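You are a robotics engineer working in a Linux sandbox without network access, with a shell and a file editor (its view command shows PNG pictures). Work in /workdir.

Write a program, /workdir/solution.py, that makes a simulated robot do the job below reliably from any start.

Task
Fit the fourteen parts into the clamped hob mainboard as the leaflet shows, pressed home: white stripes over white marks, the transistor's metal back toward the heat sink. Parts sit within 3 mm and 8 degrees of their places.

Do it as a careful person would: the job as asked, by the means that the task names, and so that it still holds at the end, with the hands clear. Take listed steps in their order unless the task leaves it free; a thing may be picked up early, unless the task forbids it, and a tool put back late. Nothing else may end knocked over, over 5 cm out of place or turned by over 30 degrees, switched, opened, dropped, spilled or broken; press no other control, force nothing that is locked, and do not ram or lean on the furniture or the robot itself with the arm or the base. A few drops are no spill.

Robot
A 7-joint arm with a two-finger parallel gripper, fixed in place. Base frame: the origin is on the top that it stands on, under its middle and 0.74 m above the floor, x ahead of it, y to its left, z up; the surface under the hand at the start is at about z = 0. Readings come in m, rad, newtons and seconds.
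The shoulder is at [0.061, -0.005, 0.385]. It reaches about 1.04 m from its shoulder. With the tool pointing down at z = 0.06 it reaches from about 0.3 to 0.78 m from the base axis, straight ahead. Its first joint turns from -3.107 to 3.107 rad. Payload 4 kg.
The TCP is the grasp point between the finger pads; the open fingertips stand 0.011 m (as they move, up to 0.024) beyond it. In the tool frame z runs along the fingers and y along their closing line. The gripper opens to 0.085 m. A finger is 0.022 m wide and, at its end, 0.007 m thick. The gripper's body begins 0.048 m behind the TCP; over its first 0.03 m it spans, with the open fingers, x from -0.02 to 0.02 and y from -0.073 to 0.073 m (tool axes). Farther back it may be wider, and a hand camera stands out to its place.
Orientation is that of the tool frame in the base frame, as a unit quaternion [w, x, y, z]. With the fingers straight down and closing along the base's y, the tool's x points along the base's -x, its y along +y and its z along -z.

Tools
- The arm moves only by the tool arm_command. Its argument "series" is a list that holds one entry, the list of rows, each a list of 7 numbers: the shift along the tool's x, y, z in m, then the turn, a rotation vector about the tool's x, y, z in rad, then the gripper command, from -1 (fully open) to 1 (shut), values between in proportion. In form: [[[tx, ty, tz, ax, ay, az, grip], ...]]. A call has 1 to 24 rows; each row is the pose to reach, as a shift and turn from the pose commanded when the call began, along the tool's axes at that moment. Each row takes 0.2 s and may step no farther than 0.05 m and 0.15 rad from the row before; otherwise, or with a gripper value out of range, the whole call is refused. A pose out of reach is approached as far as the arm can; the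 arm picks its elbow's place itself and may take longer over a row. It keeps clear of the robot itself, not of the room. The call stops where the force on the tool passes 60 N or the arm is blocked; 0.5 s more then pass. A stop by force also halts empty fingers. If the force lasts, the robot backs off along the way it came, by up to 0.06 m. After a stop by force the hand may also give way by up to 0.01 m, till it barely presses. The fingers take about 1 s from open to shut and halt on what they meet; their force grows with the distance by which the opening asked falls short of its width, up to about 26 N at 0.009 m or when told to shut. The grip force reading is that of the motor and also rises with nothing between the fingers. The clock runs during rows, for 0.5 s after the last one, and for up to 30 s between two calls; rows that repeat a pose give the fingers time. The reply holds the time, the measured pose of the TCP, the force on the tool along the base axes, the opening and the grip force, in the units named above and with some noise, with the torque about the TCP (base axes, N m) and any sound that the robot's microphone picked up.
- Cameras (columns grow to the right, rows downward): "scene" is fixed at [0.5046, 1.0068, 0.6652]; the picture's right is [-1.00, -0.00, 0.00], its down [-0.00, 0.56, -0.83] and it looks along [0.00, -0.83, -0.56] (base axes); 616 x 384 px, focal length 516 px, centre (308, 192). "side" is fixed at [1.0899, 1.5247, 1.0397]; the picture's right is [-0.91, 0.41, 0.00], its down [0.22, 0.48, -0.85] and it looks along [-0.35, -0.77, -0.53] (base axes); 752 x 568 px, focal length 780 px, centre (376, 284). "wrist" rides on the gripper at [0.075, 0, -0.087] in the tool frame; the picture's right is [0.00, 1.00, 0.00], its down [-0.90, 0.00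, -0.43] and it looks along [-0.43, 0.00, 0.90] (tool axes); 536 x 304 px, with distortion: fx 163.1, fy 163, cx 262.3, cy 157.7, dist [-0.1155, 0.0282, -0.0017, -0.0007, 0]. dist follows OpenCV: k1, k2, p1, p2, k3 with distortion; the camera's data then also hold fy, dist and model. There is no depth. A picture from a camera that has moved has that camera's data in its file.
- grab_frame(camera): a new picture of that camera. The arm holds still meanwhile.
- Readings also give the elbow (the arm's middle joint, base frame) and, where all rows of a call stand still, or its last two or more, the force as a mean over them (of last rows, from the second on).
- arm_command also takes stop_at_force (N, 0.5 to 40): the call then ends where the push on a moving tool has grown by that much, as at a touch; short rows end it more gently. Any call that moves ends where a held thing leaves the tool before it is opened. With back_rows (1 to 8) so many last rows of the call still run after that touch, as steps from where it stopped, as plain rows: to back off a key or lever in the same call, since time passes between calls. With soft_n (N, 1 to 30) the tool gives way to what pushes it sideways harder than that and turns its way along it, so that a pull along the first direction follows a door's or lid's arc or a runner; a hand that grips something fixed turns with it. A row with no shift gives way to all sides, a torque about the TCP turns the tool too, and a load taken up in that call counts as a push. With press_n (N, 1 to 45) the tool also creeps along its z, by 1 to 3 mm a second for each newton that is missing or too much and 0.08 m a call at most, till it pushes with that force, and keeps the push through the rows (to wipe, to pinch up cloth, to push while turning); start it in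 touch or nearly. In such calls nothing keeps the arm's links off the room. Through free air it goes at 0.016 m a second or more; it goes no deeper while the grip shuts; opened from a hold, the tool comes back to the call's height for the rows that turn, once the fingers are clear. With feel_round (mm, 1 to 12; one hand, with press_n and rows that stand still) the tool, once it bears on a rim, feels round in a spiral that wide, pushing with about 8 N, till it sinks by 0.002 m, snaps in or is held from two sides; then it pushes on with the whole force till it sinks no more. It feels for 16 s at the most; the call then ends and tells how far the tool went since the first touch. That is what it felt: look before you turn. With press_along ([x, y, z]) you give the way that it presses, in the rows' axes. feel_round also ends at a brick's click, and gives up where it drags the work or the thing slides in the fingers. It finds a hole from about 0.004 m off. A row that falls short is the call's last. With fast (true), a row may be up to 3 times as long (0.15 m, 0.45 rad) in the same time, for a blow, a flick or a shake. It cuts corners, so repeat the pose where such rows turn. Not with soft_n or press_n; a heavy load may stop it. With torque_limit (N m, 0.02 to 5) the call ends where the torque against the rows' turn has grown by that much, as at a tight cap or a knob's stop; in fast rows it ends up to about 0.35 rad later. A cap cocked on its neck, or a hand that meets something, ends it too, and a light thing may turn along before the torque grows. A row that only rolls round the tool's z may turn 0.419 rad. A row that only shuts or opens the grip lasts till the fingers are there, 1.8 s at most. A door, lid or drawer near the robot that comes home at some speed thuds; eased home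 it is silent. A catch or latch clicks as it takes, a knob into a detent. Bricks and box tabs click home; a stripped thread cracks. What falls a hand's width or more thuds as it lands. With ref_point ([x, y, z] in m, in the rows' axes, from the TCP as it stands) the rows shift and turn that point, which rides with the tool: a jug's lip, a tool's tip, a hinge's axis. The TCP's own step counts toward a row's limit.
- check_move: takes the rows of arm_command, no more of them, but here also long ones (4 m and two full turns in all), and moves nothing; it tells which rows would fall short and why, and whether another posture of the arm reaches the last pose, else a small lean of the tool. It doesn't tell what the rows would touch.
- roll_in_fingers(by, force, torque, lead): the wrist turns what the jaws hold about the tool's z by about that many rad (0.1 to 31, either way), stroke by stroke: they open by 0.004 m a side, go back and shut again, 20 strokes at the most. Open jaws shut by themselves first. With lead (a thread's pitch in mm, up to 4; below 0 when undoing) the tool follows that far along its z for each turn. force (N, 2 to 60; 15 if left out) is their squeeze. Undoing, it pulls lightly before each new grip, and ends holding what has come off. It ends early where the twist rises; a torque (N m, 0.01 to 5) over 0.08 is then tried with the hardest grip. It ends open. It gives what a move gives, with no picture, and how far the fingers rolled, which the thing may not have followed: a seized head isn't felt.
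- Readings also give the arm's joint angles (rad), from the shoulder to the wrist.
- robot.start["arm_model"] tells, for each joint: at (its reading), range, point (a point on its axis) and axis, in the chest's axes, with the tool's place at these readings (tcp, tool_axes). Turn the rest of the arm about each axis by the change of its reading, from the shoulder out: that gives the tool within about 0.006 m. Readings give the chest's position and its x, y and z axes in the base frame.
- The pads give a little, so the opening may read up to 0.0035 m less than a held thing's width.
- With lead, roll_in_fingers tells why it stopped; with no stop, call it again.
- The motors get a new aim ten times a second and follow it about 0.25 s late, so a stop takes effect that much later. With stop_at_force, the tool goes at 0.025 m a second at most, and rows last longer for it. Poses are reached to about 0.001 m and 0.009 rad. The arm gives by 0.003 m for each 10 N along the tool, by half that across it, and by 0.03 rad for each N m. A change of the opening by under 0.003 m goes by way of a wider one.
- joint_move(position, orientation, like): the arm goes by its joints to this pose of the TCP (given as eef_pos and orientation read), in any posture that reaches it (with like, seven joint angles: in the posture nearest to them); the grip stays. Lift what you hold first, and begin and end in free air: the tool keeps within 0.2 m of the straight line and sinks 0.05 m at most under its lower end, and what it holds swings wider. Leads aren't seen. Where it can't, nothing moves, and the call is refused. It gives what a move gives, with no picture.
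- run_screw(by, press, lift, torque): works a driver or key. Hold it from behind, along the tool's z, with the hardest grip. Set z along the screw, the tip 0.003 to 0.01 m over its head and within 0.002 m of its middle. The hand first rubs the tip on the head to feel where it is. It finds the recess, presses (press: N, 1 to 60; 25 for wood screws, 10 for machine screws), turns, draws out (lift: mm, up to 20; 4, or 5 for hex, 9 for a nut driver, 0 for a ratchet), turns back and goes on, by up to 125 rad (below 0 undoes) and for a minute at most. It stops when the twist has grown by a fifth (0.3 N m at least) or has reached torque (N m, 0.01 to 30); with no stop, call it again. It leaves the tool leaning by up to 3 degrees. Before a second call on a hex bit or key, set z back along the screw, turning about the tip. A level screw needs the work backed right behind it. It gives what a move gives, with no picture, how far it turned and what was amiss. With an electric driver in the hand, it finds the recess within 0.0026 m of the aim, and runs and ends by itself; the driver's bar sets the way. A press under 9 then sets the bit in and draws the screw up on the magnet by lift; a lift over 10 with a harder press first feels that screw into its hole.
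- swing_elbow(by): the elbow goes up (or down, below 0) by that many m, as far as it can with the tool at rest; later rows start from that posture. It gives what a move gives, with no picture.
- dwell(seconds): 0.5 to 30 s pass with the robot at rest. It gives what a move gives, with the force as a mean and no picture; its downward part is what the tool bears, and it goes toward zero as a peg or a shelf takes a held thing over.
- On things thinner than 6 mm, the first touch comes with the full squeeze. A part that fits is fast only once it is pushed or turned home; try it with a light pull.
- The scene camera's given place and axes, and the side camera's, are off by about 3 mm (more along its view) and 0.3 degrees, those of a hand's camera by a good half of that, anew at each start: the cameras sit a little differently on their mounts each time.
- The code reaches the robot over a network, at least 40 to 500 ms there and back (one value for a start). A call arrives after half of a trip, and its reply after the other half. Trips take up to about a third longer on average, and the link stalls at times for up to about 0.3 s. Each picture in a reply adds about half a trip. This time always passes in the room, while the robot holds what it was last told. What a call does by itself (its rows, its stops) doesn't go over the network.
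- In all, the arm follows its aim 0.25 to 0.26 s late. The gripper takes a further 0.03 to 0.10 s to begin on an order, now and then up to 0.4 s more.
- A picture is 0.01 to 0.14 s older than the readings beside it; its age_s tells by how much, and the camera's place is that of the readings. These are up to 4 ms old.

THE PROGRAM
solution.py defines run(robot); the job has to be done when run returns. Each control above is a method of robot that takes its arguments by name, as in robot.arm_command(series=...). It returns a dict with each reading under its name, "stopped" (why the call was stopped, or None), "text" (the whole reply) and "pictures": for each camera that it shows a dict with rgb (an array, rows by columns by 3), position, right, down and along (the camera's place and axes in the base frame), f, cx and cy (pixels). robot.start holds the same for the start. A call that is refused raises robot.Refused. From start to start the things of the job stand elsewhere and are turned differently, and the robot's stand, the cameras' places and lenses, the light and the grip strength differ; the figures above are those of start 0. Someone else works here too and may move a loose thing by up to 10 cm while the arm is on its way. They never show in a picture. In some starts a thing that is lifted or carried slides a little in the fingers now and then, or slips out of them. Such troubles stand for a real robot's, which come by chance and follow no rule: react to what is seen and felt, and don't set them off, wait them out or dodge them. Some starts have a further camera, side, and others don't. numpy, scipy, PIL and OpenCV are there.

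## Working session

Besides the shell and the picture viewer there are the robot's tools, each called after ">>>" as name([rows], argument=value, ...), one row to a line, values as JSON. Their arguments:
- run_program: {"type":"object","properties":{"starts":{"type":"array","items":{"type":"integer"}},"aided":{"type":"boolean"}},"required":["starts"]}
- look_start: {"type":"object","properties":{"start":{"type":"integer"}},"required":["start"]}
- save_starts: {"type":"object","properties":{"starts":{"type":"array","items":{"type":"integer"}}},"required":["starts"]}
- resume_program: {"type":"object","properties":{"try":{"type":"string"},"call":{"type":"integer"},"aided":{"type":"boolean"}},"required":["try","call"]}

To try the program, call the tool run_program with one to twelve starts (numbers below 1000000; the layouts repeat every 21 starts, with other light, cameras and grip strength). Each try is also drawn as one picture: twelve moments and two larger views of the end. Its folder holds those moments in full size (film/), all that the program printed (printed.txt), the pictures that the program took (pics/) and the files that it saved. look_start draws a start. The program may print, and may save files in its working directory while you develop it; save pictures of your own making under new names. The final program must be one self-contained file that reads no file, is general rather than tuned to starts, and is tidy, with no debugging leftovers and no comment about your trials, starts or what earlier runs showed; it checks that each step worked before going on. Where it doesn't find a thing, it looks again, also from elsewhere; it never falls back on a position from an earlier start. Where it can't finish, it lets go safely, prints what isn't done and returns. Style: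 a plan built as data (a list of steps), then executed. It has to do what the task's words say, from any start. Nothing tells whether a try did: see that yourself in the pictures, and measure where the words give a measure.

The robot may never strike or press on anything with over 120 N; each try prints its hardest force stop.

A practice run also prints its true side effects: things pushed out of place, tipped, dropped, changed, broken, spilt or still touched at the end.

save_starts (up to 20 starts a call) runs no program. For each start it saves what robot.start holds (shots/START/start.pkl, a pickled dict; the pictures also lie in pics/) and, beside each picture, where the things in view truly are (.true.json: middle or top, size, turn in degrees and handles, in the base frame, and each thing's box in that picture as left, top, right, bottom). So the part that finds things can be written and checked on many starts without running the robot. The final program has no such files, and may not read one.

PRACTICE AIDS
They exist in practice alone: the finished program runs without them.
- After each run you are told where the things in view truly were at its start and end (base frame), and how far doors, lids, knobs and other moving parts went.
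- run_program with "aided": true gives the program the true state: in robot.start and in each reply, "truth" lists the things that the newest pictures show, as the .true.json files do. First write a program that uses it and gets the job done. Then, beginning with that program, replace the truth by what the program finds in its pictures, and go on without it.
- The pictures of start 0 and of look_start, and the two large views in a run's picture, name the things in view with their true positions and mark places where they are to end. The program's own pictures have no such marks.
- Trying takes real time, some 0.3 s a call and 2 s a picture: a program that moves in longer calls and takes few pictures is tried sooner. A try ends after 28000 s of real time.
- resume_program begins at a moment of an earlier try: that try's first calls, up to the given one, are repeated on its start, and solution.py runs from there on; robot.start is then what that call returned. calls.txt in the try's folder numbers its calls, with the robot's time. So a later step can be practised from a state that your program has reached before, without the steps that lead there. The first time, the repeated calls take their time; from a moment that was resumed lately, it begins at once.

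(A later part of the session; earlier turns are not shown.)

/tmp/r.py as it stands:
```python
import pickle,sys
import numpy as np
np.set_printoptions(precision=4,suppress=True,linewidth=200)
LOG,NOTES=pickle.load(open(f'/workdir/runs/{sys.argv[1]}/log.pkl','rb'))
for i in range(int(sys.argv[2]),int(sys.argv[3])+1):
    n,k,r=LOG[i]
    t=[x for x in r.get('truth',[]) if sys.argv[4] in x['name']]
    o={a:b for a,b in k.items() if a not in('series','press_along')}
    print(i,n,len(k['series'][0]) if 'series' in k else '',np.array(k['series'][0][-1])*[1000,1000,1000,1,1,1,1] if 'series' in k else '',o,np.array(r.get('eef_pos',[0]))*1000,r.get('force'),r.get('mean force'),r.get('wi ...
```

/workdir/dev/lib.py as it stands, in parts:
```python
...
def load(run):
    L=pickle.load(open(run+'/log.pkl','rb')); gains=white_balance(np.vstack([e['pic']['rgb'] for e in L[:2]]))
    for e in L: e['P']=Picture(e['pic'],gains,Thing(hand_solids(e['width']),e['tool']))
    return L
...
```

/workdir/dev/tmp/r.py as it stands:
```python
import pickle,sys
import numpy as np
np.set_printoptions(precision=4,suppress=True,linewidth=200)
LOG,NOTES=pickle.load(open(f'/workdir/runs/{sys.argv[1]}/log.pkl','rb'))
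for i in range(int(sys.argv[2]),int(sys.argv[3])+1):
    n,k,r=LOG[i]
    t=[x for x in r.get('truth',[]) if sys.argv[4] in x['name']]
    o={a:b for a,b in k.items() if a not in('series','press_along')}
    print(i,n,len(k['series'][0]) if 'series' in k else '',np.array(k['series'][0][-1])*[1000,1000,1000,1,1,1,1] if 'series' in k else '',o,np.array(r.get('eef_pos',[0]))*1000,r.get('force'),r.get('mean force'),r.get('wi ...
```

```bash
cd /workdir && python3 /tmp/r.py 025_start109 830 875 " can " | cut -c1-330; grep -n "firm" runs/02[2-5]*/debug.txt | wc -l;  grep -h "firm" runs/02[2-5]*/debug.txt | cut -c1-200 | awk 'length>50' | head -60
```

```text
830 arm_command 8 [-15.8241   0.112   18.6012   0.       0.       0.       1.    ] {'stop_at_force': 3} [ 177.9 -243.1   59. ] [0.8, -0.7, 0.3] None 0.015 None None [([0.195, -0.241, 0.04], 0, -174.0), ([0.166, -0.24, 0.028], 2, 180.0)]
831 arm_command 15 [-6.425   0.      7.6629  0.      0.      0.      1.    ] {'stop_at_force': 2.5} [ 178.4 -241.4   55.1] [0.2, -0.4, 0.7] None 0.015 None stopped in row 8: the force on the tool changed by [([0.195, -0.24, 0.036], 0, -174.0), ([0.166, -0.24, 0.028], 2, 180.0)]
832 arm_command 7 [0. 0. 0. 0. 0. 0. 1.] {'press_n': 9} [ 178.4 -241.5   53.9] [-1.8, 0.7, 8.3] [-1.66, 0.33, 7.85] 0.015 None None [([0.195, -0.24, 0.035], 0, -175.0), ([0.166, -0.24, 0.028], 2, 180.0)]
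833 arm_command 3 [0. 0. 0. 0. 0. 0. 1.] {'press_n': 12, 'feel_round': 4} [ 178.2 -233.    53.5] [1.3, -0.4, 6.1] [-0.18, -0.74, 7.92] 0.015 None None [([0.195, -0.23, 0.035], 1, -172.0), ([0.164, -0.24, 0.028], 8, -180.0)]
834 arm_command 3 [ 1.2231  0.0763 -0.7065  0.      0.      0.      1.    ] {} [ 178.3 -233.    53.7] [1.4, -0.5, 3.2] [0.17, -0.57, 3.91] 0.015 None None [([0.195, -0.23, 0.035], 1, -172.0), ([0.164, -0.24, 0.028], 8, -180.0)]
835 arm_command 3 [ 0.3374  0.0008 -0.3971  0.      0.      0.      1.    ] {} [ 178.3 -232.9   53.7] [0.5, -1.2, 4.8] [0.22, -0.53, 3.55] 0.015 None None [([0.195, -0.23, 0.035], 1, -172.0), ([0.164, -0.24, 0.028], 8, -180.0)]
836 arm_command 7 [0. 0. 0. 0. 0. 0. 1.] {'press_n': 9} [ 178.3 -233.    53.5] [-1.1, 0.9, 8.3] [-1.33, 0.76, 8.04] 0.015 None None [([0.195, -0.23, 0.035], 1, -172.0), ([0.164, -0.24, 0.028], 8, -180.0)]
837 arm_command 3 [ 1.1178 -0.3927 -1.8619  0.      0.      0.      1.    ] {} [ 178.2 -233.    53.5] [1.1, -0.3, 6.6] [1.42, -0.64, 6.2] 0.015 None None [([0.195, -0.23, 0.035], 1, -172.0), ([0.164, -0.24, 0.028], 8, -180.0)]
838 arm_command 3 [ 1.2792  0.0808 -0.7086  0.      0.      0.      1.    ] {} [ 177.8 -231.7   54.1] [-0.1, -0.1, 1.4] [0.07, -0.62, 1.47] 0.015 None None [([0.194, -0.229, 0.035], 1, -172.0), ([0.164, -0.24, 0.028], 8, -180.0)]
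839 arm_command 4 [-0.0474  1.0982 -0.0408  0.      0.      0.      1.    ] {'press_n': 2.5} [ 178.4 -233.1   54. ] [-1.3, 0.1, 3.2] [-0.28, 0.36, 2.3] 0.015 None None [([0.195, -0.231, 0.035], 1, -172.0), ([0.164, -0.24, 0.028], 8, -180.0)]
840 arm_command 4 [-0.0473  1.0982 -0.0408  0.      0.      0.      1.    ] {'press_n': 2.5} [ 178.6 -234.2   54.1] [0.2, -0.1, 2.5] [-0.62, 0.33, 2.41] 0.015 None None [([0.195, -0.232, 0.035], 1, -172.0), ([0.164, -0.24, 0.028], 8, -180.0)]
841 arm_command 4 [-0.1935  1.0706 -0.1622  0.      0.      0.      1.    ] {'press_n': 2.5} [ 178.7 -235.8   54. ] [0.0, -1.3, 3.2] [-0.08, 0.27, 2.1] 0.015 None None [([0.195, -0.233, 0.035], 1, -172.0), ([0.164, -0.24, 0.028], 8, -180.0)]
842 arm_command 4 [-0.1963  1.0703 -0.1611  0.      0.      0.      1.    ] {'press_n': 2.5} [ 178.1 -236.9   53.9] [-0.8, 0.1, 3.4] [-0.47, -0.53, 2.17] 0.015 None None [([0.195, -0.234, 0.035], 1, -172.0), ([0.164, -0.24, 0.028], 8, -180.0)]
843 arm_command 4 [-0.1963  1.0703 -0.1611  0.      0.      0.      1.    ] {'press_n': 2.5} [ 178.2 -237.7   54.2] [-0.4, -0.1, 1.1] [-0.09, 0.17, 2.16] 0.015 None None [([0.195, -0.235, 0.035], 1, -172.0), ([0.164, -0.24, 0.028], 8, -180.0)]
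844 arm_command 4 [-0.1947  1.07   -0.165   0.      0.      0.      1.    ] {'press_n': 2.5} [ 177.7 -239.3   54.2] [-0.1, -0.4, 1.8] [0.01, 0.6, 2.14] 0.015 None None [([0.194, -0.237, 0.035], 1, -172.0), ([0.164, -0.24, 0.028], 8, -180.0)]
845 arm_command 4 [-0.1947  1.07   -0.165   0.      0.      0.      1.    ] {'press_n': 2.5} [ 177.8 -239.7   54.2] [0.9, -0.1, 1.0] [-0.43, 0.56, 2.49] 0.015 None None [([0.195, -0.237, 0.035], 1, -172.0), ([0.164, -0.24, 0.028], 8, -180.0)]
846 arm_command 4 [-0.1947  1.07   -0.165   0.      0.      0.      1.    ] {'press_n': 2.5} [ 178.3 -240.3   54. ] [0.0, 0.0, 2.9] [-0.36, 0.53, 2.6] 0.015 None None [([0.195, -0.238, 0.035], 1, -172.0), ([0.164, -0.24, 0.028], 8, -180.0)]
847 arm_command 4 [-0.1933  1.0706 -0.1626  0.      0.      0.      1.    ] {'press_n': 2.5} [ 178.  -242.4   54.8] [-0.1, 0.3, 3.7] [-0.23, -0.43, 3.39] 0.015 None None [([0.195, -0.24, 0.036], 1, -172.0), ([0.164, -0.24, 0.028], 8, -180.0)]
848 arm_command 4 [-0.1913  1.0711 -0.1619  0.      0.      0.      1.    ] {'press_n': 2.5} [ 178.  -242.6   54.8] [-1.6, 1.9, 3.9] [-1.27, 1.44, 2.37] 0.015 None None [([0.195, -0.24, 0.036], 1, -172.0), ([0.164, -0.24, 0.028], 8, -180.0)]
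849 arm_command 4 [0.8288 0.1898 0.6978 0.     0.     0.     1.    ] {'press_n': 2.5} [ 178.2 -242.6   54.9] [-2.6, 2.0, 1.6] [-2.28, 2.1, 2.09] 0.015 None None [([0.195, -0.24, 0.036], 1, -172.0), ([0.164, -0.24, 0.028], 8, -180.0)]
850 arm_command 4 [0.8318 0.1879 0.6949 0.     0.     0.     1.    ] {'press_n': 2.5} [ 178.3 -242.6   55. ] [-4.2, 2.7, 3.0] [-4.26, 1.97, 2.85] 0.015 None None [([0.195, -0.24, 0.036], 1, -172.0), ([0.164, -0.24, 0.028], 8, -180.0)]
851 arm_command 3 [-1.0678 -1.2223 -0.8778  0.      0.      0.      1.    ] {} [ 178.1 -242.5   54.9] [-0.7, 1.5, -0.2] [-0.53, 1.08, -0.06] 0.015 None None [([0.195, -0.24, 0.036], 1, -172.0), ([0.164, -0.24, 0.028], 8, -180.0)]
852 arm_command 3 [-0.5581 -0.3902  0.7685  0.      0.      0.      1.    ] {} [ 178.  -242.5   54.9] [0.5, -1.9, 2.4] [0.53, -0.99, 2.58] 0.015 None None [([0.195, -0.24, 0.036], 1, -172.0), ([0.164, -0.24, 0.028], 8, -180.0)]
853 arm_command 7 [0. 0. 0. 0. 0. 0. 1.] {'press_n': 9} [ 177.9 -242.4   54.5] [0.5, -2.1, 8.6] [-0.51, -1.84, 8.24] 0.015 None None [([0.195, -0.24, 0.036], 1, -172.0), ([0.164, -0.24, 0.028], 8, -180.0)]
854 arm_command 3 [ 1.3652  0.7759 -1.7941  0.      0.      0.      1.    ] {} [ 178.  -242.6   54.5] [1.1, -0.4, 2.6] [1.16, -0.24, 2.82] 0.015 None None [([0.195, -0.24, 0.036], 1, -172.0), ([0.164, -0.24, 0.028], 8, -180.0)]
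855 arm_command 4 [-0.051   1.0982 -0.0374  0.      0.      0.      1.    ] {'press_n': 2.5} [ 178.  -242.8   54.5] [1.0, 2.8, 3.4] [1.19, 1.67, 2.55] 0.015 None None [([0.195, -0.24, 0.036], 1, -172.0), ([0.164, -0.24, 0.028], 8, -180.0)]
856 arm_command 4 [-0.0479  1.098  -0.0457  0.      0.      0.      1.    ] {'press_n': 2.5} [ 177.8 -243.1   54.5] [-0.7, 3.3, 4.2] [0.44, 3.67, 3.39] 0.015 None None [([0.195, -0.24, 0.036], 1, -172.0), ([0.164, -0.24, 0.028], 8, -180.0)]
857 arm_command 4 [ 0.0485 -1.0978  0.0506  0.      0.      0.      1.    ] {'press_n': 2.5} [ 177.7 -242.9   54.5] [1.1, 2.6, 3.3] [1.28, 2.28, 2.55] 0.015 None None [([0.195, -0.24, 0.036], 1, -172.0), ([0.164, -0.24, 0.028], 8, -180.0)]
858 arm_command 4 [ 0.0493 -1.0978  0.0486  0.      0.      0.      1.    ] {'press_n': 2.5} [ 177.7 -242.8   54.5] [2.2, 0.2, 2.7] [2.1, 0.9, 2.37] 0.015 None None [([0.195, -0.24, 0.036], 1, -172.0), ([0.164, -0.24, 0.028], 8, -180.0)]
859 arm_command 4 [ 0.0508 -1.0979  0.0444  0.      0.      0.      1.    ] {'press_n': 2.5} [ 177.7 -242.6   54.6] [1.1, -1.7, 3.7] [1.76, -1.28, 2.65] 0.015 None None [([0.195, -0.24, 0.036], 1, -172.0), ([0.164, -0.24, 0.028], 8, -180.0)]
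860 arm_command 4 [ 0.0523 -1.098   0.0402  0.      0.      0.      1.    ] {'press_n': 2.5} [ 177.7 -242.6   54.4] [2.2, -2.0, 2.9] [2.29, -2.51, 2.46] 0.015 None None [([0.195, -0.24, 0.036], 1, -172.0), ([0.164, -0.24, 0.028], 8, -180.0)]
861 arm_command 3 [ 1.0943  0.8621 -0.2308  0.      0.      0.      1.    ] {} [ 177.7 -242.8   54.4] [1.9, -1.7, 1.2] [2.0, -1.38, 0.24] 0.015 None None [([0.195, -0.24, 0.036], 1, -172.0), ([0.164, -0.24, 0.028], 8, -180.0)]
862 arm_command 3 [0.494  0.6201 0.4217 0.     0.     0.     1.    ] {} [ 177.9 -242.8   54.5] [-2.5, -1.0, 0.2] [-1.48, -0.88, 0.85] 0.015 None None [([0.195, -0.24, 0.036], 1, -172.0), ([0.164, -0.24, 0.028], 8, -180.0)]
863 arm_command 3 [-0.4522  0.235  -0.3811  0.      0.      0.      1.    ] {} [ 177.9 -242.9   54.5] [-1.5, -0.9, 0.5] [-2.59, -0.38, -0.06] 0.015 None None [([0.195, -0.24, 0.036], 1, -172.0), ([0.164, -0.24, 0.028], 8, -180.0)]
864 arm_command 1 [0.     0.     0.     0.     0.     0.     0.5294] {} [ 178.5 -242.    54.2] [0.3, 0.6, -0.1] [-0.7, -0.07, 0.25] 0.0194 None None [([0.195, -0.24, 0.036], 1, 180.0), ([0.164, -0.24, 0.028], 8, -180.0)]
865 arm_command 4 [ 20.0926   0.1447 -23.7513   0.       0.       0.       0.5294] {} [ 179.4 -241.1   85.6] [0.3, 0.7, 0.0] None 0.0194 None None [([0.195, -0.24, 0.036], 1, 180.0), ([0.164, -0.24, 0.028], 8, -180.0)]
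866 arm_command 22 [ 27.1508  -4.3919 -17.393    0.5718   0.1781  -2.2839   1.    ] {} [ 187.5 -235.8  116.5] [0.0, 0.6, 0.1] None 0.0002 None None [([0.195, -0.24, 0.036], 1, 180.0), ([0.164, -0.24, 0.028], 8, -180.0)]
867 arm_command 22 [-1.8428 -4.7685 29.8086  0.0598  0.4037 -2.0663  1.    ] {} [ 195.  -230.5   87.2] [-0.4, 0.4, 0.6] [0.15, -0.09, -0.15] 0.0002 None None [([0.195, -0.24, 0.036], 1, 180.0), ([0.164, -0.24, 0.028], 8, -180.0)]
868 arm_command 1 [0. 0. 0. 0. 0. 0. 1.] {} [ 195.  -230.6   87.3] [0.1, -0.1, 0.4] [0.07, -0.15, 0.05] 0.0002 None None [([0.195, -0.24, 0.036], 1, 180.0), ([0.164, -0.24, 0.028], 8, -180.0)]
869 arm_command 2 [ 2.2328  0.3965 -1.3574  0.      0.      0.      1.    ] {'stop_at_force': 3} [ 194.9 -234.2   88.9] [0.0, 0.6, 0.0] None 0.0002 None None [([0.195, -0.24, 0.036], 1, 180.0), ([0.164, -0.24, 0.028], 8, -180.0)]
870 arm_command 3 [-0.0889  0.2799  7.6938  0.      0.      0.      1.    ] {'stop_at_force': 3} [ 193.7 -231.9   80.7] [-0.7, -0.1, 0.0] None 0.0002 None None [([0.195, -0.24, 0.036], 1, 180.0), ([0.164, -0.24, 0.028], 8, -180.0)]
871 arm_command 11 [ 1.4935 -0.0314 10.2688  0.      0.      0.      1.    ] {'stop_at_force': 2.5} [ 192.3 -232.4   75.6] [0.6, 0.3, 0.3] None 0.0002 None stopped in row 7: the force on the tool changed by [([0.195, -0.24, 0.035], 1, 180.0), ([0.164, -0.24, 0.028], 8, -180.0)]
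872 arm_command 7 [0.0009 0.3308 0.0014 0.     0.     0.     1.    ] {'press_n': 10} [ 191.5 -232.7   70.5] [0.1, -0.1, 5.4] [-0.71, -0.18, 6.09] 0.0002 snap None [([0.194, -0.24, 0.03], 0, -180.0), ([0.164, -0.24, 0.028], 8, -180.0)]
873 arm_command 3 [ -2.5103   0.0538 -17.6091   0.       0.       0.       1.    ] {} [ 191.7 -232.3   86.2] [-0.3, 0.1, 0.3] None 0.0002 None None [([0.194, -0.24, 0.03], 1, 180.0), ([0.164, -0.24, 0.028], 8, -180.0)]
874 arm_command 3 [-10.1208   0.2168 -70.9947   0.       0.       0.       1.    ] {} [ 191.3 -231.2  157.3] [-0.2, -0.5, 0.2] None 0.0002 None None [([0.194, -0.24, 0.03], 1, 180.0), ([0.164, -0.24, 0.028], 8, -180.0)]
367Traceback (most recent call last):
  File "/tmp/r.py", line 6, in <module>
    n,k,r=LOG[i]
          ~~~^^^
IndexError: list index out of range
```

```bash
cd /workdir && cat > /tmp/fr.py <<'E'
import pickle,sys,glob,re
import numpy as np
for run in sorted(glob.glob('/workdir/runs/02[2-5]*')):
    L,N=pickle.load(open(run+'/log.pkl','rb'))
    for i,(n,k,r) in enumerate(L):
        if k.get('feel_round'):
            p=np.array(r['eef_pos']);q=np.array(L[i-1][2]['eef_pos'])
            c=[t for t in r['truth'] if 'tilt' in t and 0.022<t['centre'][2]<0.05 and t['size'][0]<0.12]
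            prev={t['name']:t for t in L[i-1][2]['truth']}
            t=max(c,key=lambda t:np.linalg.norm(np.array(t['centre'])-prev.get(t['name'],t)['centre'])-0.01*np.linalg.norm(np.array(t['centre'][:2])-p[:2]))
            print(run[-12:],i,k['feel_round'],t['name'][:14],((p-q)*1000).round(1),r.get('heard'),'tilt',t['tilt'],round(r['time']-L[i-1][2]['time'],1),re.sub(r'\s+',' ',r['text'])[-0:][:0], str(r.get('stopped'))[:60], [ (a,b) for a,b in r.items() if a not in('time','eef_pos','orientation','force','wrist_torque','width','grasp_force','joint angles','elbow','chest position','chest axes','truth','text','stopped','pictures','heard','mean force')])
E
python3 /tmp/fr.py | cut -c1-260
```

```text
/022_start43 124 4 power transist [ 0.8 -1.6 -5.5] snap tilt 2 3.3  stopped in row 3: it sank and bears again, or is held from t [("joints allow a turn about the tool's z of", [3.316, -4.712]), ('the tool went since the first touch', [0.0009, -0.0015, -0.0054]
/022_start43 177 1.5 rectifier modu [ 1.  -1.2 -2.2] None tilt 8 17.0  None [("joints allow a turn about the tool's z of", [3.491, -4.538]), ('the tool went since the first touch', [0.0007, -0.0014, -0.0021])]
/022_start43 353 4 grey film capa [ 2.   0.  -5.6] snap tilt 0 4.9  stopped in row 3: it sank and bears again, or is held from t [("joints allow a turn about the tool's z of", [6.283, -1.047]), ('the tool went since the first touch', [0.0019, -0.0001, -0.0057]
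/022_start43 730 1.5 blue can capac [-0.3 -0.4 -3.3] snap tilt 0 17.0  None [("joints allow a turn about the tool's z of", [3.84, -4.887]), ('the tool went since the first touch', [-0.0005, -0.0002, -0.0033])]
/022_start44 85 4 heat sink [ 0.4 -0.2 -2. ] snap tilt 0 1.8  stopped in row 3: it sank and bears again, or is held from t [("joints allow a turn about the tool's z of", [5.585, -3.142]), ('the tool went since the first touch', [0.0002, 0.0, -0.0016]), ('stopp
/022_start44 113 4 power transist [-0.7 -2.2  0.5] None tilt 0 6.3  stopped in row 3: it sank and bears again, or is held from t [("joints allow a turn about the tool's z of", [3.84, -4.887]), ('the tool went since the first touch', [-0.0006, -0.0021, 0.0003])
/022_start44 164 4 rectifier modu [ 0.1  0.1 -3.2] snap tilt 0 2.6  stopped in row 3: it sank and bears again, or is held from t [("joints allow a turn about the tool's z of", [4.189, -4.887]), ('the tool went since the first touch', [-0.0001, -0.0001, -0.0032
/022_start44 221 4 black film cap [-1.5  2.4 -5.6] snap tilt 0 5.4  stopped in row 3: it sank and bears again, or is held from t [("joints allow a turn about the tool's z of", [6.283, -0.698]), ('the tool went since the first touch', [-0.0016, 0.0024, -0.0056]
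/022_start44 284 4 small transfor [ 0.   0.  -2.8] snap tilt 0 2.2  stopped in row 3: it sank and bears again, or is held from t [("joints allow a turn about the tool's z of", [1.222, -6.283]), ('the tool went since the first touch', [0.0, 0.0, -0.0028]), ('st
/022_start44 344 4 control card [-0.5  0.  -4.9] snap tilt 0 3.3  stopped in row 3: it sank and bears again, or is held from t [("joints allow a turn about the tool's z of", [3.84, -4.538]), ('the tool went since the first touch', [-0.0007, 0.0, -0.0049]), ('s
/022_start44 440 4 white relay [ 0.   0.3 -3. ] snap tilt 0 2.5  stopped in row 3: it sank and bears again, or is held from t [("joints allow a turn about the tool's z of", [1.745, -6.283]), ('the tool went since the first touch', [0.0, 0.0003, -0.0033]), ('st
/022_start44 488 4 yellow film ca [-1.1  2.  -5.3] snap tilt 2 5.5  stopped in row 3: it sank and bears again, or is held from t [("joints allow a turn about the tool's z of", [3.84, -4.363]), ('the tool went since the first touch', [-0.0011, 0.0021, -0.0051])
/022_start44 685 4 blue can capac [ 0.2  0.1 -2.8] snap tilt 1 2.0  stopped in row 3: it sank and bears again, or is held from t [("joints allow a turn about the tool's z of", [1.92, -6.283]), ('the tool went since the first touch', [0.0002, 0.0, -0.0026]), ('
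/022_start45 265 4 ring choke [-0.3  0.2 -3.2] snap tilt 1 2.5  stopped in row 3: it sank and bears again, or is held from t [("joints allow a turn about the tool's z of", [3.142, -4.538]), ('the tool went since the first touch', [-0.0004, 0.0003, -0.0032]), (
/022_start45 349 4 control card [-0.6 -0.3 -4.9] snap tilt 1 5.2  stopped in row 3: it sank and bears again, or is held from t [("joints allow a turn about the tool's z of", [2.793, -4.538]), ('the tool went since the first touch', [-0.0006, -0.0004, -0.0048])
/022_start47 80 4 heat sink [-1.1 -1.2 -5.8] snap tilt 0 5.0  stopped in row 3: it sank and bears again, or is held from t [("joints allow a turn about the tool's z of", [4.712, -3.665]), ('the tool went since the first touch', [-0.0009, -0.0013, -0.006]), ('s
/022_start47 273 4 rectifier modu [-0.8 -1.2 -5.2] snap tilt 1 4.9  stopped in row 3: it sank and bears again, or is held from t [("joints allow a turn about the tool's z of", [6.283, -2.094]), ('the tool went since the first touch', [-0.001, -0.0014, -0.0053]
/022_start47 331 4 black film cap [ 0.5 -0.2 -4.7] snap tilt 0 2.5  stopped in row 3: it sank and bears again, or is held from t [("joints allow a turn about the tool's z of", [6.283, -1.396]), ('the tool went since the first touch', [0.0002, 0.0001, -0.0049])
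/022_start47 705 4 grey film capa [-0.8 -2.4 -5.9] snap tilt 0 4.8  stopped in row 3: it sank and bears again, or is held from t [("joints allow a turn about the tool's z of", [6.283, -1.571]), ('the tool went since the first touch', [-0.0006, -0.0025, -0.0057
/022_start47 737 4 control card [-2.8  2.2 -5.6] snap tilt 0 6.4  stopped in row 3: it sank and bears again, or is held from t [("joints allow a turn about the tool's z of", [3.142, -4.712]), ('the tool went since the first touch', [-0.0028, 0.0022, -0.0056]),
/022_start47 795 4 yellow film ca [-0.6 -1.9 -5.4] snap tilt 2 4.7  stopped in row 3: it sank and bears again, or is held from t [("joints allow a turn about the tool's z of", [6.283, -1.571]), ('the tool went since the first touch', [-0.0005, -0.002, -0.0054]
/022_start48 83 4 heat sink [-1.1 -0.4 -6. ] snap tilt 0 3.5  stopped in row 3: it sank and bears again, or is held from t [("joints allow a turn about the tool's z of", [5.061, -3.142]), ('the tool went since the first touch', [-0.0014, -0.0001, -0.006]), ('s
/022_start48 112 4 power transist [-0.4  0.  -5.2] snap tilt 1 6.0  stopped in row 3: it sank and bears again, or is held from t [("joints allow a turn about the tool's z of", [3.491, -4.712]), ('the tool went since the first touch', [-0.0004, 0.0003, -0.0053]
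/022_start48 294 4 small transfor [-0.1 -2.1 -5.7] snap tilt 1 4.9  stopped in row 3: it sank and bears again, or is held from t [("joints allow a turn about the tool's z of", [4.014, -4.363]), ('the tool went since the first touch', [-0.0002, -0.0021, -0.0056
/022_start48 349 4 control card [-0.9  0.3 -4.8] snap tilt 1 4.9  stopped in row 3: it sank and bears again, or is held from t [("joints allow a turn about the tool's z of", [3.491, -4.538]), ('the tool went since the first touch', [-0.0007, 0.0001, -0.0049]),
/022_start48 445 4 yellow film ca [-1.9  0.  -6. ] snap tilt 1 8.5  stopped in row 3: it sank and bears again, or is held from t [("joints allow a turn about the tool's z of", [3.491, -4.189]), ('the tool went since the first touch', [-0.0017, 0.0, -0.0057]), 
/022_start50 67 4 heat sink [-0.6 -0.7 -5. ] snap tilt 0 5.0  stopped in row 3: it sank and bears again, or is held from t [("joints allow a turn about the tool's z of", [4.538, -3.316]), ('the tool went since the first touch', [-0.0007, -0.0005, -0.0052]), ('
/022_start50 101 4 power transist [-1.9 -1.8 -5.8] snap tilt 1 6.6  stopped in row 3: it sank and bears again, or is held from t [("joints allow a turn about the tool's z of", [2.793, -5.411]), ('the tool went since the first touch', [-0.0021, -0.0018, -0.0058
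/022_start50 147 1.5 rectifier modu [-1.5  0.6 -4.4] snap tilt 0 2.3  stopped in row 7: it sank and bears again, or is held from t [("joints allow a turn about the tool's z of", [3.142, -4.887]), ('the tool went since the first touch', [-0.0006, -0.0003, -0.00
/022_start50 195 4 black film cap [-0.7 -1.7 -5.1] snap tilt 1 5.8  stopped in row 3: it sank and bears again, or is held from t [("joints allow a turn about the tool's z of", [6.283, -1.222]), ('the tool went since the first touch', [-0.0006, -0.0011, -0.0054
/022_start50 226 4 ring choke [-0.2 -0.1 -1. ] snap tilt 2 1.4  stopped in row 3: it sank and bears again, or is held from t [("joints allow a turn about the tool's z of", [2.967, -6.109]), ('the tool went since the first touch', [-0.0002, 0.0, -0.0008]), ('st
/022_start50 278 4 small transfor [-0.1 -0.3 -2.4] snap tilt 1 2.1  stopped in row 3: it sank and bears again, or is held from t [("joints allow a turn about the tool's z of", [6.283, -1.396]), ('the tool went since the first touch', [-0.0002, -0.0002, -0.0017
/022_start50 335 4 grey film capa [-1.  -0.8 -5.4] snap tilt 1 7.6  stopped in row 3: it sank and bears again, or is held from t [("joints allow a turn about the tool's z of", [6.283, -1.396]), ('the tool went since the first touch', [-0.0009, -0.0006, -0.0053
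/022_start50 364 4 control card [-1.2 -0.9 -5. ] snap tilt 1 5.2  stopped in row 3: it sank and bears again, or is held from t [("joints allow a turn about the tool's z of", [3.142, -4.712]), ('the tool went since the first touch', [-0.0009, -0.0009, -0.005]),
/022_start50 394 4 white relay [-0.3 -0.6 -4.6] snap tilt 2 4.7  stopped in row 3: it sank and bears again, or is held from t [("joints allow a turn about the tool's z of", [4.189, -6.283]), ('the tool went since the first touch', [-0.0001, -0.0006, -0.0046]),
/022_start50 422 4 yellow film ca [-2.3 -1.6 -5.5] snap tilt 1 5.2  stopped in row 3: it sank and bears again, or is held from t [("joints allow a turn about the tool's z of", [5.585, -2.967]), ('the tool went since the first touch', [-0.0023, -0.0015, -0.0055
/022_start53 120 4 power transist [-0.4  0.4 -2.2] None tilt 1 16.8  None [("joints allow a turn about the tool's z of", [2.967, -4.887]), ('the tool went since the first touch', [-0.0004, 0.0003, -0.0023])]
/022_start53 288 4 black film cap [ 0.  -1.4 -5.4] snap tilt 0 5.2  stopped in row 3: it sank and bears again, or is held from t [("joints allow a turn about the tool's z of", [6.283, -2.967]), ('the tool went since the first touch', [0.0002, -0.0014, -0.0049]
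/022_start53 339 4 ring choke [-0.1 -1.4 -5.4] snap tilt 3 4.6  stopped in row 3: it sank and bears again, or is held from t [("joints allow a turn about the tool's z of", [2.967, -6.283]), ('the tool went since the first touch', [-0.0001, -0.0014, -0.005]), (
/022_start53 397 4 grey film capa [-0.3 -0.5 -4.5] snap tilt 1 2.1  stopped in row 3: it sank and bears again, or is held from t [("joints allow a turn about the tool's z of", [2.967, -4.363]), ('the tool went since the first touch', [-0.0001, -0.0003, -0.0046
/022_start53 487 4 yellow film ca [-0.4 -0.7 -5.2] snap tilt 0 3.5  stopped in row 3: it sank and bears again, or is held from t [("joints allow a turn about the tool's z of", [2.967, -3.142]), ('the tool went since the first touch', [-0.0003, -0.0004, -0.0053
/022_start53 711 1.5 blue can capac [-0.1  0.9 -2.9] snap tilt 6 16.9  None [("joints allow a turn about the tool's z of", [3.316, -5.236]), ('the tool went since the first touch', [-0.0001, 0.001, -0.0028])]
/022_start54 218 4 heat sink [-0.4  0.  -4.9] snap tilt 0 2.5  stopped in row 3: it sank and bears again, or is held from t [("joints allow a turn about the tool's z of", [3.491, -4.887]), ('the tool went since the first touch', [-0.0004, 0.0, -0.0049]), ('sto
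/022_start54 276 4 rectifier modu [-1.7 -0.1 -5. ] snap tilt 1 5.4  stopped in row 3: it sank and bears again, or is held from t [("joints allow a turn about the tool's z of", [3.491, -4.712]), ('the tool went since the first touch', [-0.0015, 0.0, -0.0051]), 
/022_start54 330 4 black film cap [ 1.2  0.1 -5.3] snap tilt 2 6.7  stopped in row 3: it sank and bears again, or is held from t [("joints allow a turn about the tool's z of", [6.283, -0.873]), ('the tool went since the first touch', [0.0011, 0.0003, -0.0052])
/022_start54 503 4 control card [-0.3 -0.4 -5.3] snap tilt 1 2.5  stopped in row 3: it sank and bears again, or is held from t [("joints allow a turn about the tool's z of", [5.061, -3.316]), ('the tool went since the first touch', [-0.0001, -0.0002, -0.0036])
/022_start55 112 4 power transist [-0.4  0.  -5.5] snap tilt 0 13.7  stopped in row 3: it sank and bears again, or is held from t [("joints allow a turn about the tool's z of", [3.142, -4.887]), ('the tool went since the first touch', [-0.0004, 0.0, -0.0056]),
/022_start55 375 4 white relay [-0.2  0.  -1.6] snap tilt 2 2.0  stopped in row 3: it sank and bears again, or is held from t [("joints allow a turn about the tool's z of", [2.793, -6.283]), ('the tool went since the first touch', [0.0, 0.0001, -0.0016]), ('st
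/022_start56 101 4 power transist [-0.5  0.1 -0.8] None tilt 0 16.9  None [("joints allow a turn about the tool's z of", [3.84, -4.887]), ('the tool went since the first touch', [-0.0004, 0.0, -0.0009])]
/022_start56 304 4 small transfor [-0.4 -0.4 -1.6] snap tilt 0 2.0  stopped in row 3: it sank and bears again, or is held from t [("joints allow a turn about the tool's z of", [4.189, -4.363]), ('the tool went since the first touch', [-0.0001, -0.0003, -0.0015
/022_start56 476 4 yellow film ca [-0.8 -0.1 -4.9] snap tilt 2 5.0  stopped in row 3: it sank and bears again, or is held from t [("joints allow a turn about the tool's z of", [6.283, -1.222]), ('the tool went since the first touch', [-0.0008, 0.0, -0.0049]), 
/022_start60 95 4 power transist [ -0.4   7.1 -25.5] None tilt 1 9.6  stopped in row 3: it sank and bears again, or is held from t [("joints allow a turn about the tool's z of", [3.316, -4.887]), ('the tool went since the first touch', [-0.0004, 0.0069, -0.025
/022_start60 236 4 black film cap [-1.3  0.4 -5.7] snap tilt 1 5.5  stopped in row 3: it sank and bears again, or is held from t [("joints allow a turn about the tool's z of", [6.283, -1.047]), ('the tool went since the first touch', [-0.0012, 0.0003, -0.0054]
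/022_start60 358 4 grey film capa [-1.3  2.1 -1.6] None tilt 3 6.4  stopped in row 3: it sank and bears again, or is held from t [("joints allow a turn about the tool's z of", [6.283, -1.222]), ('the tool went since the first touch', [-0.0012, 0.0021, -0.0015]
/022_start60 391 4 control card [-0.2  0.1 -1.4] snap tilt 0 1.6  stopped in row 3: it sank and bears again, or is held from t [("joints allow a turn about the tool's z of", [3.491, -4.712]), ('the tool went since the first touch', [0.0, 0.0, -0.0013]), ('stop
/022_start60 514 4 yellow film ca [-1.2 -0.1 -5. ] snap tilt 1 6.0  stopped in row 3: it sank and bears again, or is held from t [("joints allow a turn about the tool's z of", [6.283, -1.396]), ('the tool went since the first touch', [-0.001, -0.0002, -0.005])
/022_start61 109 4 heat sink [ 2.1 -2.3 -5.8] snap tilt 0 5.2  stopped in row 3: it sank and bears again, or is held from t [("joints allow a turn about the tool's z of", [2.793, -4.363]), ('the tool went since the first touch', [0.0019, -0.002, -0.0059]), ('s
/022_start61 142 4 power transist [ 0.2 -1.7 -5.7] snap tilt 2 3.6  stopped in row 3: it sank and bears again, or is held from t [("joints allow a turn about the tool's z of", [2.793, -5.236]), ('the tool went since the first touch', [0.0002, -0.0016, -0.0057]
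/022_start61 191 1.5 rectifier modu [-1.5 -0.9 -4.7] snap tilt 0 3.0  stopped in row 7: it sank and bears again, or is held from t [("joints allow a turn about the tool's z of", [2.967, -4.887]), ('the tool went since the first touch', [-0.0015, -0.0009, -0.00
< truncated lines 60-161 >
... or is held from t [("joints allow a turn about the tool's z of", [1.745, -6.283]), ('the tool went since the first touch', [-0.0013, -0.0019, -0.0058
/024_start94 356 4 grey film capa [ 0.1 -0.4 -5.5] snap tilt 1 3.4  stopped in row 3: it sank and bears again, or is held from t [("joints allow a turn about the tool's z of", [2.967, -4.538]), ('the tool went since the first touch', [0.0, -0.0002, -0.0053]), 
/024_start94 384 4 control card [-0.4 -1.4 -5.6] snap tilt 2 5.6  stopped in row 3: it sank and bears again, or is held from t [("joints allow a turn about the tool's z of", [2.793, -4.538]), ('the tool went since the first touch', [-0.0009, -0.0011, -0.0052])
/024_start94 440 4 white relay [-2.4 -0.9 -5.7] snap tilt 1 6.3  stopped in row 3: it sank and bears again, or is held from t [("joints allow a turn about the tool's z of", [4.363, -2.967]), ('the tool went since the first touch', [-0.0024, -0.0007, -0.0057]),
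/024_start94 492 4 yellow film ca [-1.  -0.3 -5.1] snap tilt 1 3.9  stopped in row 3: it sank and bears again, or is held from t [("joints allow a turn about the tool's z of", [2.443, -5.934]), ('the tool went since the first touch', [-0.0011, -0.0002, -0.0051
/024_start96 103 4 power transist [ 0.   0.  -5.6] snap tilt 1 7.9  stopped in row 3: it sank and bears again, or is held from t [("joints allow a turn about the tool's z of", [3.316, -4.712]), ('the tool went since the first touch', [0.0, 0.0003, -0.0055]), (
/024_start96 446 4 yellow film ca [-0.5 -0.2 -4.9] snap tilt 0 2.6  stopped in row 3: it sank and bears again, or is held from t [("joints allow a turn about the tool's z of", [6.283, -1.222]), ('the tool went since the first touch', [-0.0004, -0.0004, -0.005]
/024_start97 96 4 heat sink [-0.9  0.2 -5.3] snap tilt 0 3.6  stopped in row 3: it sank and bears again, or is held from t [("joints allow a turn about the tool's z of", [4.538, -3.142]), ('the tool went since the first touch', [-0.0007, 0.0002, -0.005]), ('st
/024_start97 125 4 power transist [ 0.2  0.  -4.4] snap tilt 2 6.3  stopped in row 3: it sank and bears again, or is held from t [("joints allow a turn about the tool's z of", [3.142, -4.887]), ('the tool went since the first touch', [0.0001, 0.0001, -0.0041])
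/024_start97 170 1.5 rectifier modu [-1.   0.2 -2.8] snap tilt 0 3.2  stopped in row 7: it sank and bears again, or is held from t [("joints allow a turn about the tool's z of", [3.142, -4.712]), ('the tool went since the first touch', [-0.0008, 0.0002, -0.002
/024_start97 438 4 yellow film ca [-0.8 -0.8 -5. ] snap tilt 1 5.0  stopped in row 3: it sank and bears again, or is held from t [("joints allow a turn about the tool's z of", [3.142, -4.363]), ('the tool went since the first touch', [-0.0008, -0.001, -0.0049]
/024_start98 102 4 power transist [-0.9 -0.1 -8.4] snap tilt 2 2.8  stopped in row 3: it sank and bears again, or is held from t [("joints allow a turn about the tool's z of", [3.665, -4.887]), ('the tool went since the first touch', [-0.0001, 0.0001, -0.0046]
/024_start98 198 4 black film cap [-0.8  0.3 -4.9] snap tilt 0 2.6  stopped in row 3: it sank and bears again, or is held from t [("joints allow a turn about the tool's z of", [6.283, -0.873]), ('the tool went since the first touch', [-0.0004, -0.0001, -0.0034
/024_start98 256 4 ring choke [-1.8 -1.7 -1.3] None tilt 12 16.8  None [("joints allow a turn about the tool's z of", [6.283, -1.047]), ('the tool went since the first touch', [-0.0019, -0.0016, -0.0013])]
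/024_start98 505 4 yellow film ca [ 0.4  0.2 -3.9] snap tilt 1 2.7  stopped in row 3: it sank and bears again, or is held from t [("joints allow a turn about the tool's z of", [6.283, -1.396]), ('the tool went since the first touch', [0.0003, -0.0001, -0.0037]
/024_start98 718 4 blue can capac [ 0.   0.  -2.5] snap tilt 1 2.1  stopped in row 3: it sank and bears again, or is held from t [("joints allow a turn about the tool's z of", [1.745, -6.283]), ('the tool went since the first touch', [0.0001, -0.0001, -0.0025]
025_start103 103 4 heat sink [ 0.2 -1.  -5.4] snap tilt 0 5.1  stopped in row 3: it sank and bears again, or is held from t [("joints allow a turn about the tool's z of", [2.793, -4.538]), ('the tool went since the first touch', [0.0002, -0.001, -0.0051]), ('s
025_start103 347 4 ring choke [-0.3 -0.5 -5.2] snap tilt 1 3.5  stopped in row 3: it sank and bears again, or is held from t [("joints allow a turn about the tool's z of", [2.967, -6.283]), ('the tool went since the first touch', [-0.0003, -0.0004, -0.0051]), 
025_start103 452 4 control card [-0.1 -1.5 -5.4] snap tilt 0 5.9  stopped in row 3: it sank and bears again, or is held from t [("joints allow a turn about the tool's z of", [2.967, -4.887]), ('the tool went since the first touch', [0.0, -0.0014, -0.0053]), ('
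025_start103 554 4 yellow film ca [-0.1 -0.4 -5.1] snap tilt 1 3.2  stopped in row 3: it sank and bears again, or is held from t [("joints allow a turn about the tool's z of", [4.189, -2.793]), ('the tool went since the first touch', [-0.0002, -0.0005, -0.0049
025_start105 255 4 black film cap [-2.3  1.5 -5.6] snap tilt 0 6.6  stopped in row 3: it sank and bears again, or is held from t [("joints allow a turn about the tool's z of", [6.283, -1.047]), ('the tool went since the first touch', [-0.0021, 0.0018, -0.0056]
025_start105 315 4 small transfor [ 0.2 -0.1 -1.6] snap tilt 0 1.8  stopped in row 3: it sank and bears again, or is held from t [("joints allow a turn about the tool's z of", [1.745, -6.283]), ('the tool went since the first touch', [0.0, -0.0002, -0.0014]), 
025_start105 344 4 grey film capa [-2.8  0.7 -5.4] snap tilt 0 5.2  stopped in row 3: it sank and bears again, or is held from t [("joints allow a turn about the tool's z of", [2.967, -4.189]), ('the tool went since the first touch', [-0.0027, 0.0006, -0.0056]
025_start105 371 4 control card [-0.5 -1.2 -5. ] snap tilt 0 5.4  stopped in row 3: it sank and bears again, or is held from t [("joints allow a turn about the tool's z of", [2.793, -4.538]), ('the tool went since the first touch', [-0.0006, -0.0009, -0.0049])
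025_start105 399 4 white relay [-0.9  0.  -4.7] snap tilt 3 2.7  stopped in row 3: it sank and bears again, or is held from t [("joints allow a turn about the tool's z of", [2.618, -6.109]), ('the tool went since the first touch', [-0.0009, 0.0001, -0.0049]), 
025_start108 110 4 heat sink [-1.5 -0.5 -5.9] snap tilt 0 5.0  stopped in row 3: it sank and bears again, or is held from t [("joints allow a turn about the tool's z of", [4.538, -3.142]), ('the tool went since the first touch', [-0.0013, -0.0007, -0.006]), ('
025_start108 418 4 white relay [-1.3 -1.5 -5.4] snap tilt 1 5.2  stopped in row 3: it sank and bears again, or is held from t [("joints allow a turn about the tool's z of", [2.618, -6.109]), ('the tool went since the first touch', [-0.0013, -0.0013, -0.0053]),
025_start109 93 4 heat sink [-1.6  1.2 -6.1] snap tilt 0 5.6  stopped in row 3: it sank and bears again, or is held from t [("joints allow a turn about the tool's z of", [5.236, -3.142]), ('the tool went since the first touch', [-0.0015, 0.0013, -0.0059]), ('s
025_start109 123 4 power transist [  2.7   3.7 -26.1] None tilt 1 7.3  stopped in row 3: it sank and bears again, or is held from t [("joints allow a turn about the tool's z of", [3.491, -4.887]), ('the tool went since the first touch', [0.0029, 0.0035, -0.026
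025_start109 185 1.5 rectifier modu [-0.5  0.  -5.4] snap tilt 0 3.4  stopped in row 7: it sank and bears again, or is held from t [("joints allow a turn about the tool's z of", [3.665, -4.712]), ('the tool went since the first touch', [-0.0007, 0.0002, -0.004
025_start109 236 4 black film cap [-0.7  0.  -3.2] snap tilt 2 2.5  stopped in row 3: it sank and bears again, or is held from t [("joints allow a turn about the tool's z of", [6.283, -1.047]), ('the tool went since the first touch', [-0.0006, -0.0001, -0.0034
025_start109 412 4 grey film capa [-1.  -5.2 -4.6] snap tilt 4 10.9  stopped in row 3: it sank and bears again, or is held from t [("joints allow a turn about the tool's z of", [0.524, -6.283]), ('the tool went since the first touch', [-0.001, -0.0051, -0.0047
025_start109 571 4 yellow film ca [-1.4 -0.2 -5.1] snap tilt 2 5.1  stopped in row 3: it sank and bears again, or is held from t [("joints allow a turn about the tool's z of", [3.665, -4.363]), ('the tool went since the first touch', [-0.0012, 0.0001, -0.0052]
025_start109 833 4 blue can capac [-0.2  8.5 -0.4] None tilt 1 9.4  None [("joints allow a turn about the tool's z of", [0.349, -6.283]), ('the tool went since the first touch', [-0.0001, 0.0087, -0.0002])]
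025_start114 103 4 heat sink [-0.9 -0.2 -5.6] snap tilt 0 5.2  stopped in row 3: it sank and bears again, or is held from t [("joints allow a turn about the tool's z of", [4.189, -3.316]), ('the tool went since the first touch', [-0.0008, -0.0002, -0.0055]), (
025_start114 131 4 power transist [-0.6  0.2 -7.6] snap tilt 1 3.4  stopped in row 3: it sank and bears again, or is held from t [("joints allow a turn about the tool's z of", [2.793, -5.061]), ('the tool went since the first touch', [-0.0006, 0.0002, -0.0073]
025_start114 228 4 black film cap [-0.5  0.3 -2.6] snap tilt 1 2.4  stopped in row 3: it sank and bears again, or is held from t [("joints allow a turn about the tool's z of", [2.793, -6.283]), ('the tool went since the first touch', [-0.0003, 0.0002, -0.0028]
025_start114 255 4 ring choke [-0.1  0.1 -5.3] snap tilt 1 2.9  stopped in row 3: it sank and bears again, or is held from t [("joints allow a turn about the tool's z of", [3.142, -4.712]), ('the tool went since the first touch', [-0.0004, 0.0001, -0.0053]), (
025_start114 288 4 small transfor [-0.2  0.  -1.3] snap tilt 1 1.9  stopped in row 3: it sank and bears again, or is held from t [("joints allow a turn about the tool's z of", [1.396, -6.283]), ('the tool went since the first touch', [-0.0002, 0.0, -0.0013]), 
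025_start114 365 4 control card [-0.8 -0.1 -4.9] snap tilt 1 4.2  stopped in row 3: it sank and bears again, or is held from t [("joints allow a turn about the tool's z of", [2.793, -4.712]), ('the tool went since the first touch', [-0.0007, -0.0002, -0.0048])
025_start114 453 4 yellow film ca [-0.6 -0.3 -5.1] snap tilt 0 3.1  stopped in row 3: it sank and bears again, or is held from t [("joints allow a turn about the tool's z of", [4.189, -2.793]), ('the tool went since the first touch', [-0.0006, -0.0003, -0.0049
025_start116 285 4 ring choke [-0.3  0.2 -1.3] snap tilt 1 2.3  stopped in row 3: it sank and bears again, or is held from t [("joints allow a turn about the tool's z of", [2.967, -6.283]), ('the tool went since the first touch', [-0.0002, 0.0003, -0.0014]), (
025_start116 421 4 white relay [-0.5  0.5 -1.6] snap tilt 0 2.3  stopped in row 3: it sank and bears again, or is held from t [("joints allow a turn about the tool's z of", [2.793, -6.283]), ('the tool went since the first touch', [-0.0004, 0.0003, -0.0018]), 
025_start120 129 4 rectifier modu [-0.3 -0.3 -4.9] snap tilt 1 3.3  stopped in row 3: it sank and bears again, or is held from t [("joints allow a turn about the tool's z of", [4.014, -4.538]), ('the tool went since the first touch', [-0.0005, -0.0001, -0.0049
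025_start120 179 4 black film cap [ 5.8  0.2 -0.8] None tilt 9 17.0  None [("joints allow a turn about the tool's z of", [6.283, -0.698]), ('the tool went since the first touch', [0.0054, 0.0003, -0.0008])]
025_start120 441 4 grey film capa [-0.3  0.3 -5. ] snap tilt 0 3.6  stopped in row 3: it sank and bears again, or is held from t [("joints allow a turn about the tool's z of", [6.283, -0.873]), ('the tool went since the first touch', [-0.0003, 0.0001, -0.0049]
025_start120 564 4 yellow film ca [-1.1 -1.1 -5.5] snap tilt 1 5.0  stopped in row 3: it sank and bears again, or is held from t [("joints allow a turn about the tool's z of", [1.745, -6.283]), ('the tool went since the first touch', [-0.0013, -0.0011, -0.0056
025_start122 79 4 heat sink [-0.1 -0.2 -2.8] snap tilt 0 2.4  stopped in row 3: it sank and bears again, or is held from t [("joints allow a turn about the tool's z of", [5.585, -2.967]), ('the tool went since the first touch', [-0.0001, 0.0, -0.0028]), ('stop
025_start122 109 4 power transist [-0.1  0.2 -1.6] snap tilt 0 2.1  stopped in row 3: it sank and bears again, or is held from t [("joints allow a turn about the tool's z of", [4.014, -4.712]), ('the tool went since the first touch', [-0.0001, 0.0001, -0.0018]
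025_start122 695 4 blue can capac [ 1.4 -1.1 -5.5] snap tilt 5 9.8  stopped in row 3: it sank and bears again, or is held from t [("joints allow a turn about the tool's z of", [6.283, -1.92]), ('the tool went since the first touch', [0.0012, -0.0012, -0.0054])
/025_start86 128 4 power transist [ 0.   0.2 -1.9] snap tilt 0 2.1  stopped in row 3: it sank and bears again, or is held from t [("joints allow a turn about the tool's z of", [3.84, -4.887]), ('the tool went since the first touch', [-0.0002, 0.0001, -0.0015])
/025_start86 154 4 rectifier modu [ 0.6 -0.5 -4.9] snap tilt 0 2.9  stopped in row 3: it sank and bears again, or is held from t [("joints allow a turn about the tool's z of", [4.189, -4.887]), ('the tool went since the first touch', [0.0006, -0.0003, -0.0047]
/025_start86 268 4 small transfor [-0.2 -0.5 -1.4] snap tilt 0 2.4  stopped in row 3: it sank and bears again, or is held from t [("joints allow a turn about the tool's z of", [6.283, -1.047]), ('the tool went since the first touch', [0.0, -0.0003, -0.0015]), 
/025_start86 330 4 control card [ 0.1  0.2 -3.6] snap tilt 0 4.1  stopped in row 3: it sank and bears again, or is held from t [("joints allow a turn about the tool's z of", [3.84, -4.538]), ('the tool went since the first touch', [0.0, 0.0002, -0.0037]), ('st
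/025_start86 429 4 white relay [-0.7 -1.6 -5.7] snap tilt 1 5.3  stopped in row 3: it sank and bears again, or is held from t [("joints allow a turn about the tool's z of", [1.745, -6.283]), ('the tool went since the first touch', [-0.0007, -0.0016, -0.0055]),
/025_start86 486 4 yellow film ca [-2.9 -0.7 -5.2] snap tilt 2 5.3  stopped in row 3: it sank and bears again, or is held from t [("joints allow a turn about the tool's z of", [3.84, -4.363]), ('the tool went since the first touch', [-0.0031, -0.0004, -0.0053]
/025_start86 604 1.5 buzzer [ 0.9  0.4 -4.4] snap tilt 1 2.7  stopped in row 7: it sank and bears again, or is held from t [("joints allow a turn about the tool's z of", [4.363, -4.189]), ('the tool went since the first touch', [0.0008, 0.0005, -0.0046]), ('st
/025_start86 723 4 blue can capac [ 0.4 -0.6 -2.8] snap tilt 1 2.6  stopped in row 3: it sank and bears again, or is held from t [("joints allow a turn about the tool's z of", [1.92, -6.283]), ('the tool went since the first touch', [0.0003, -0.0004, -0.003]),
```

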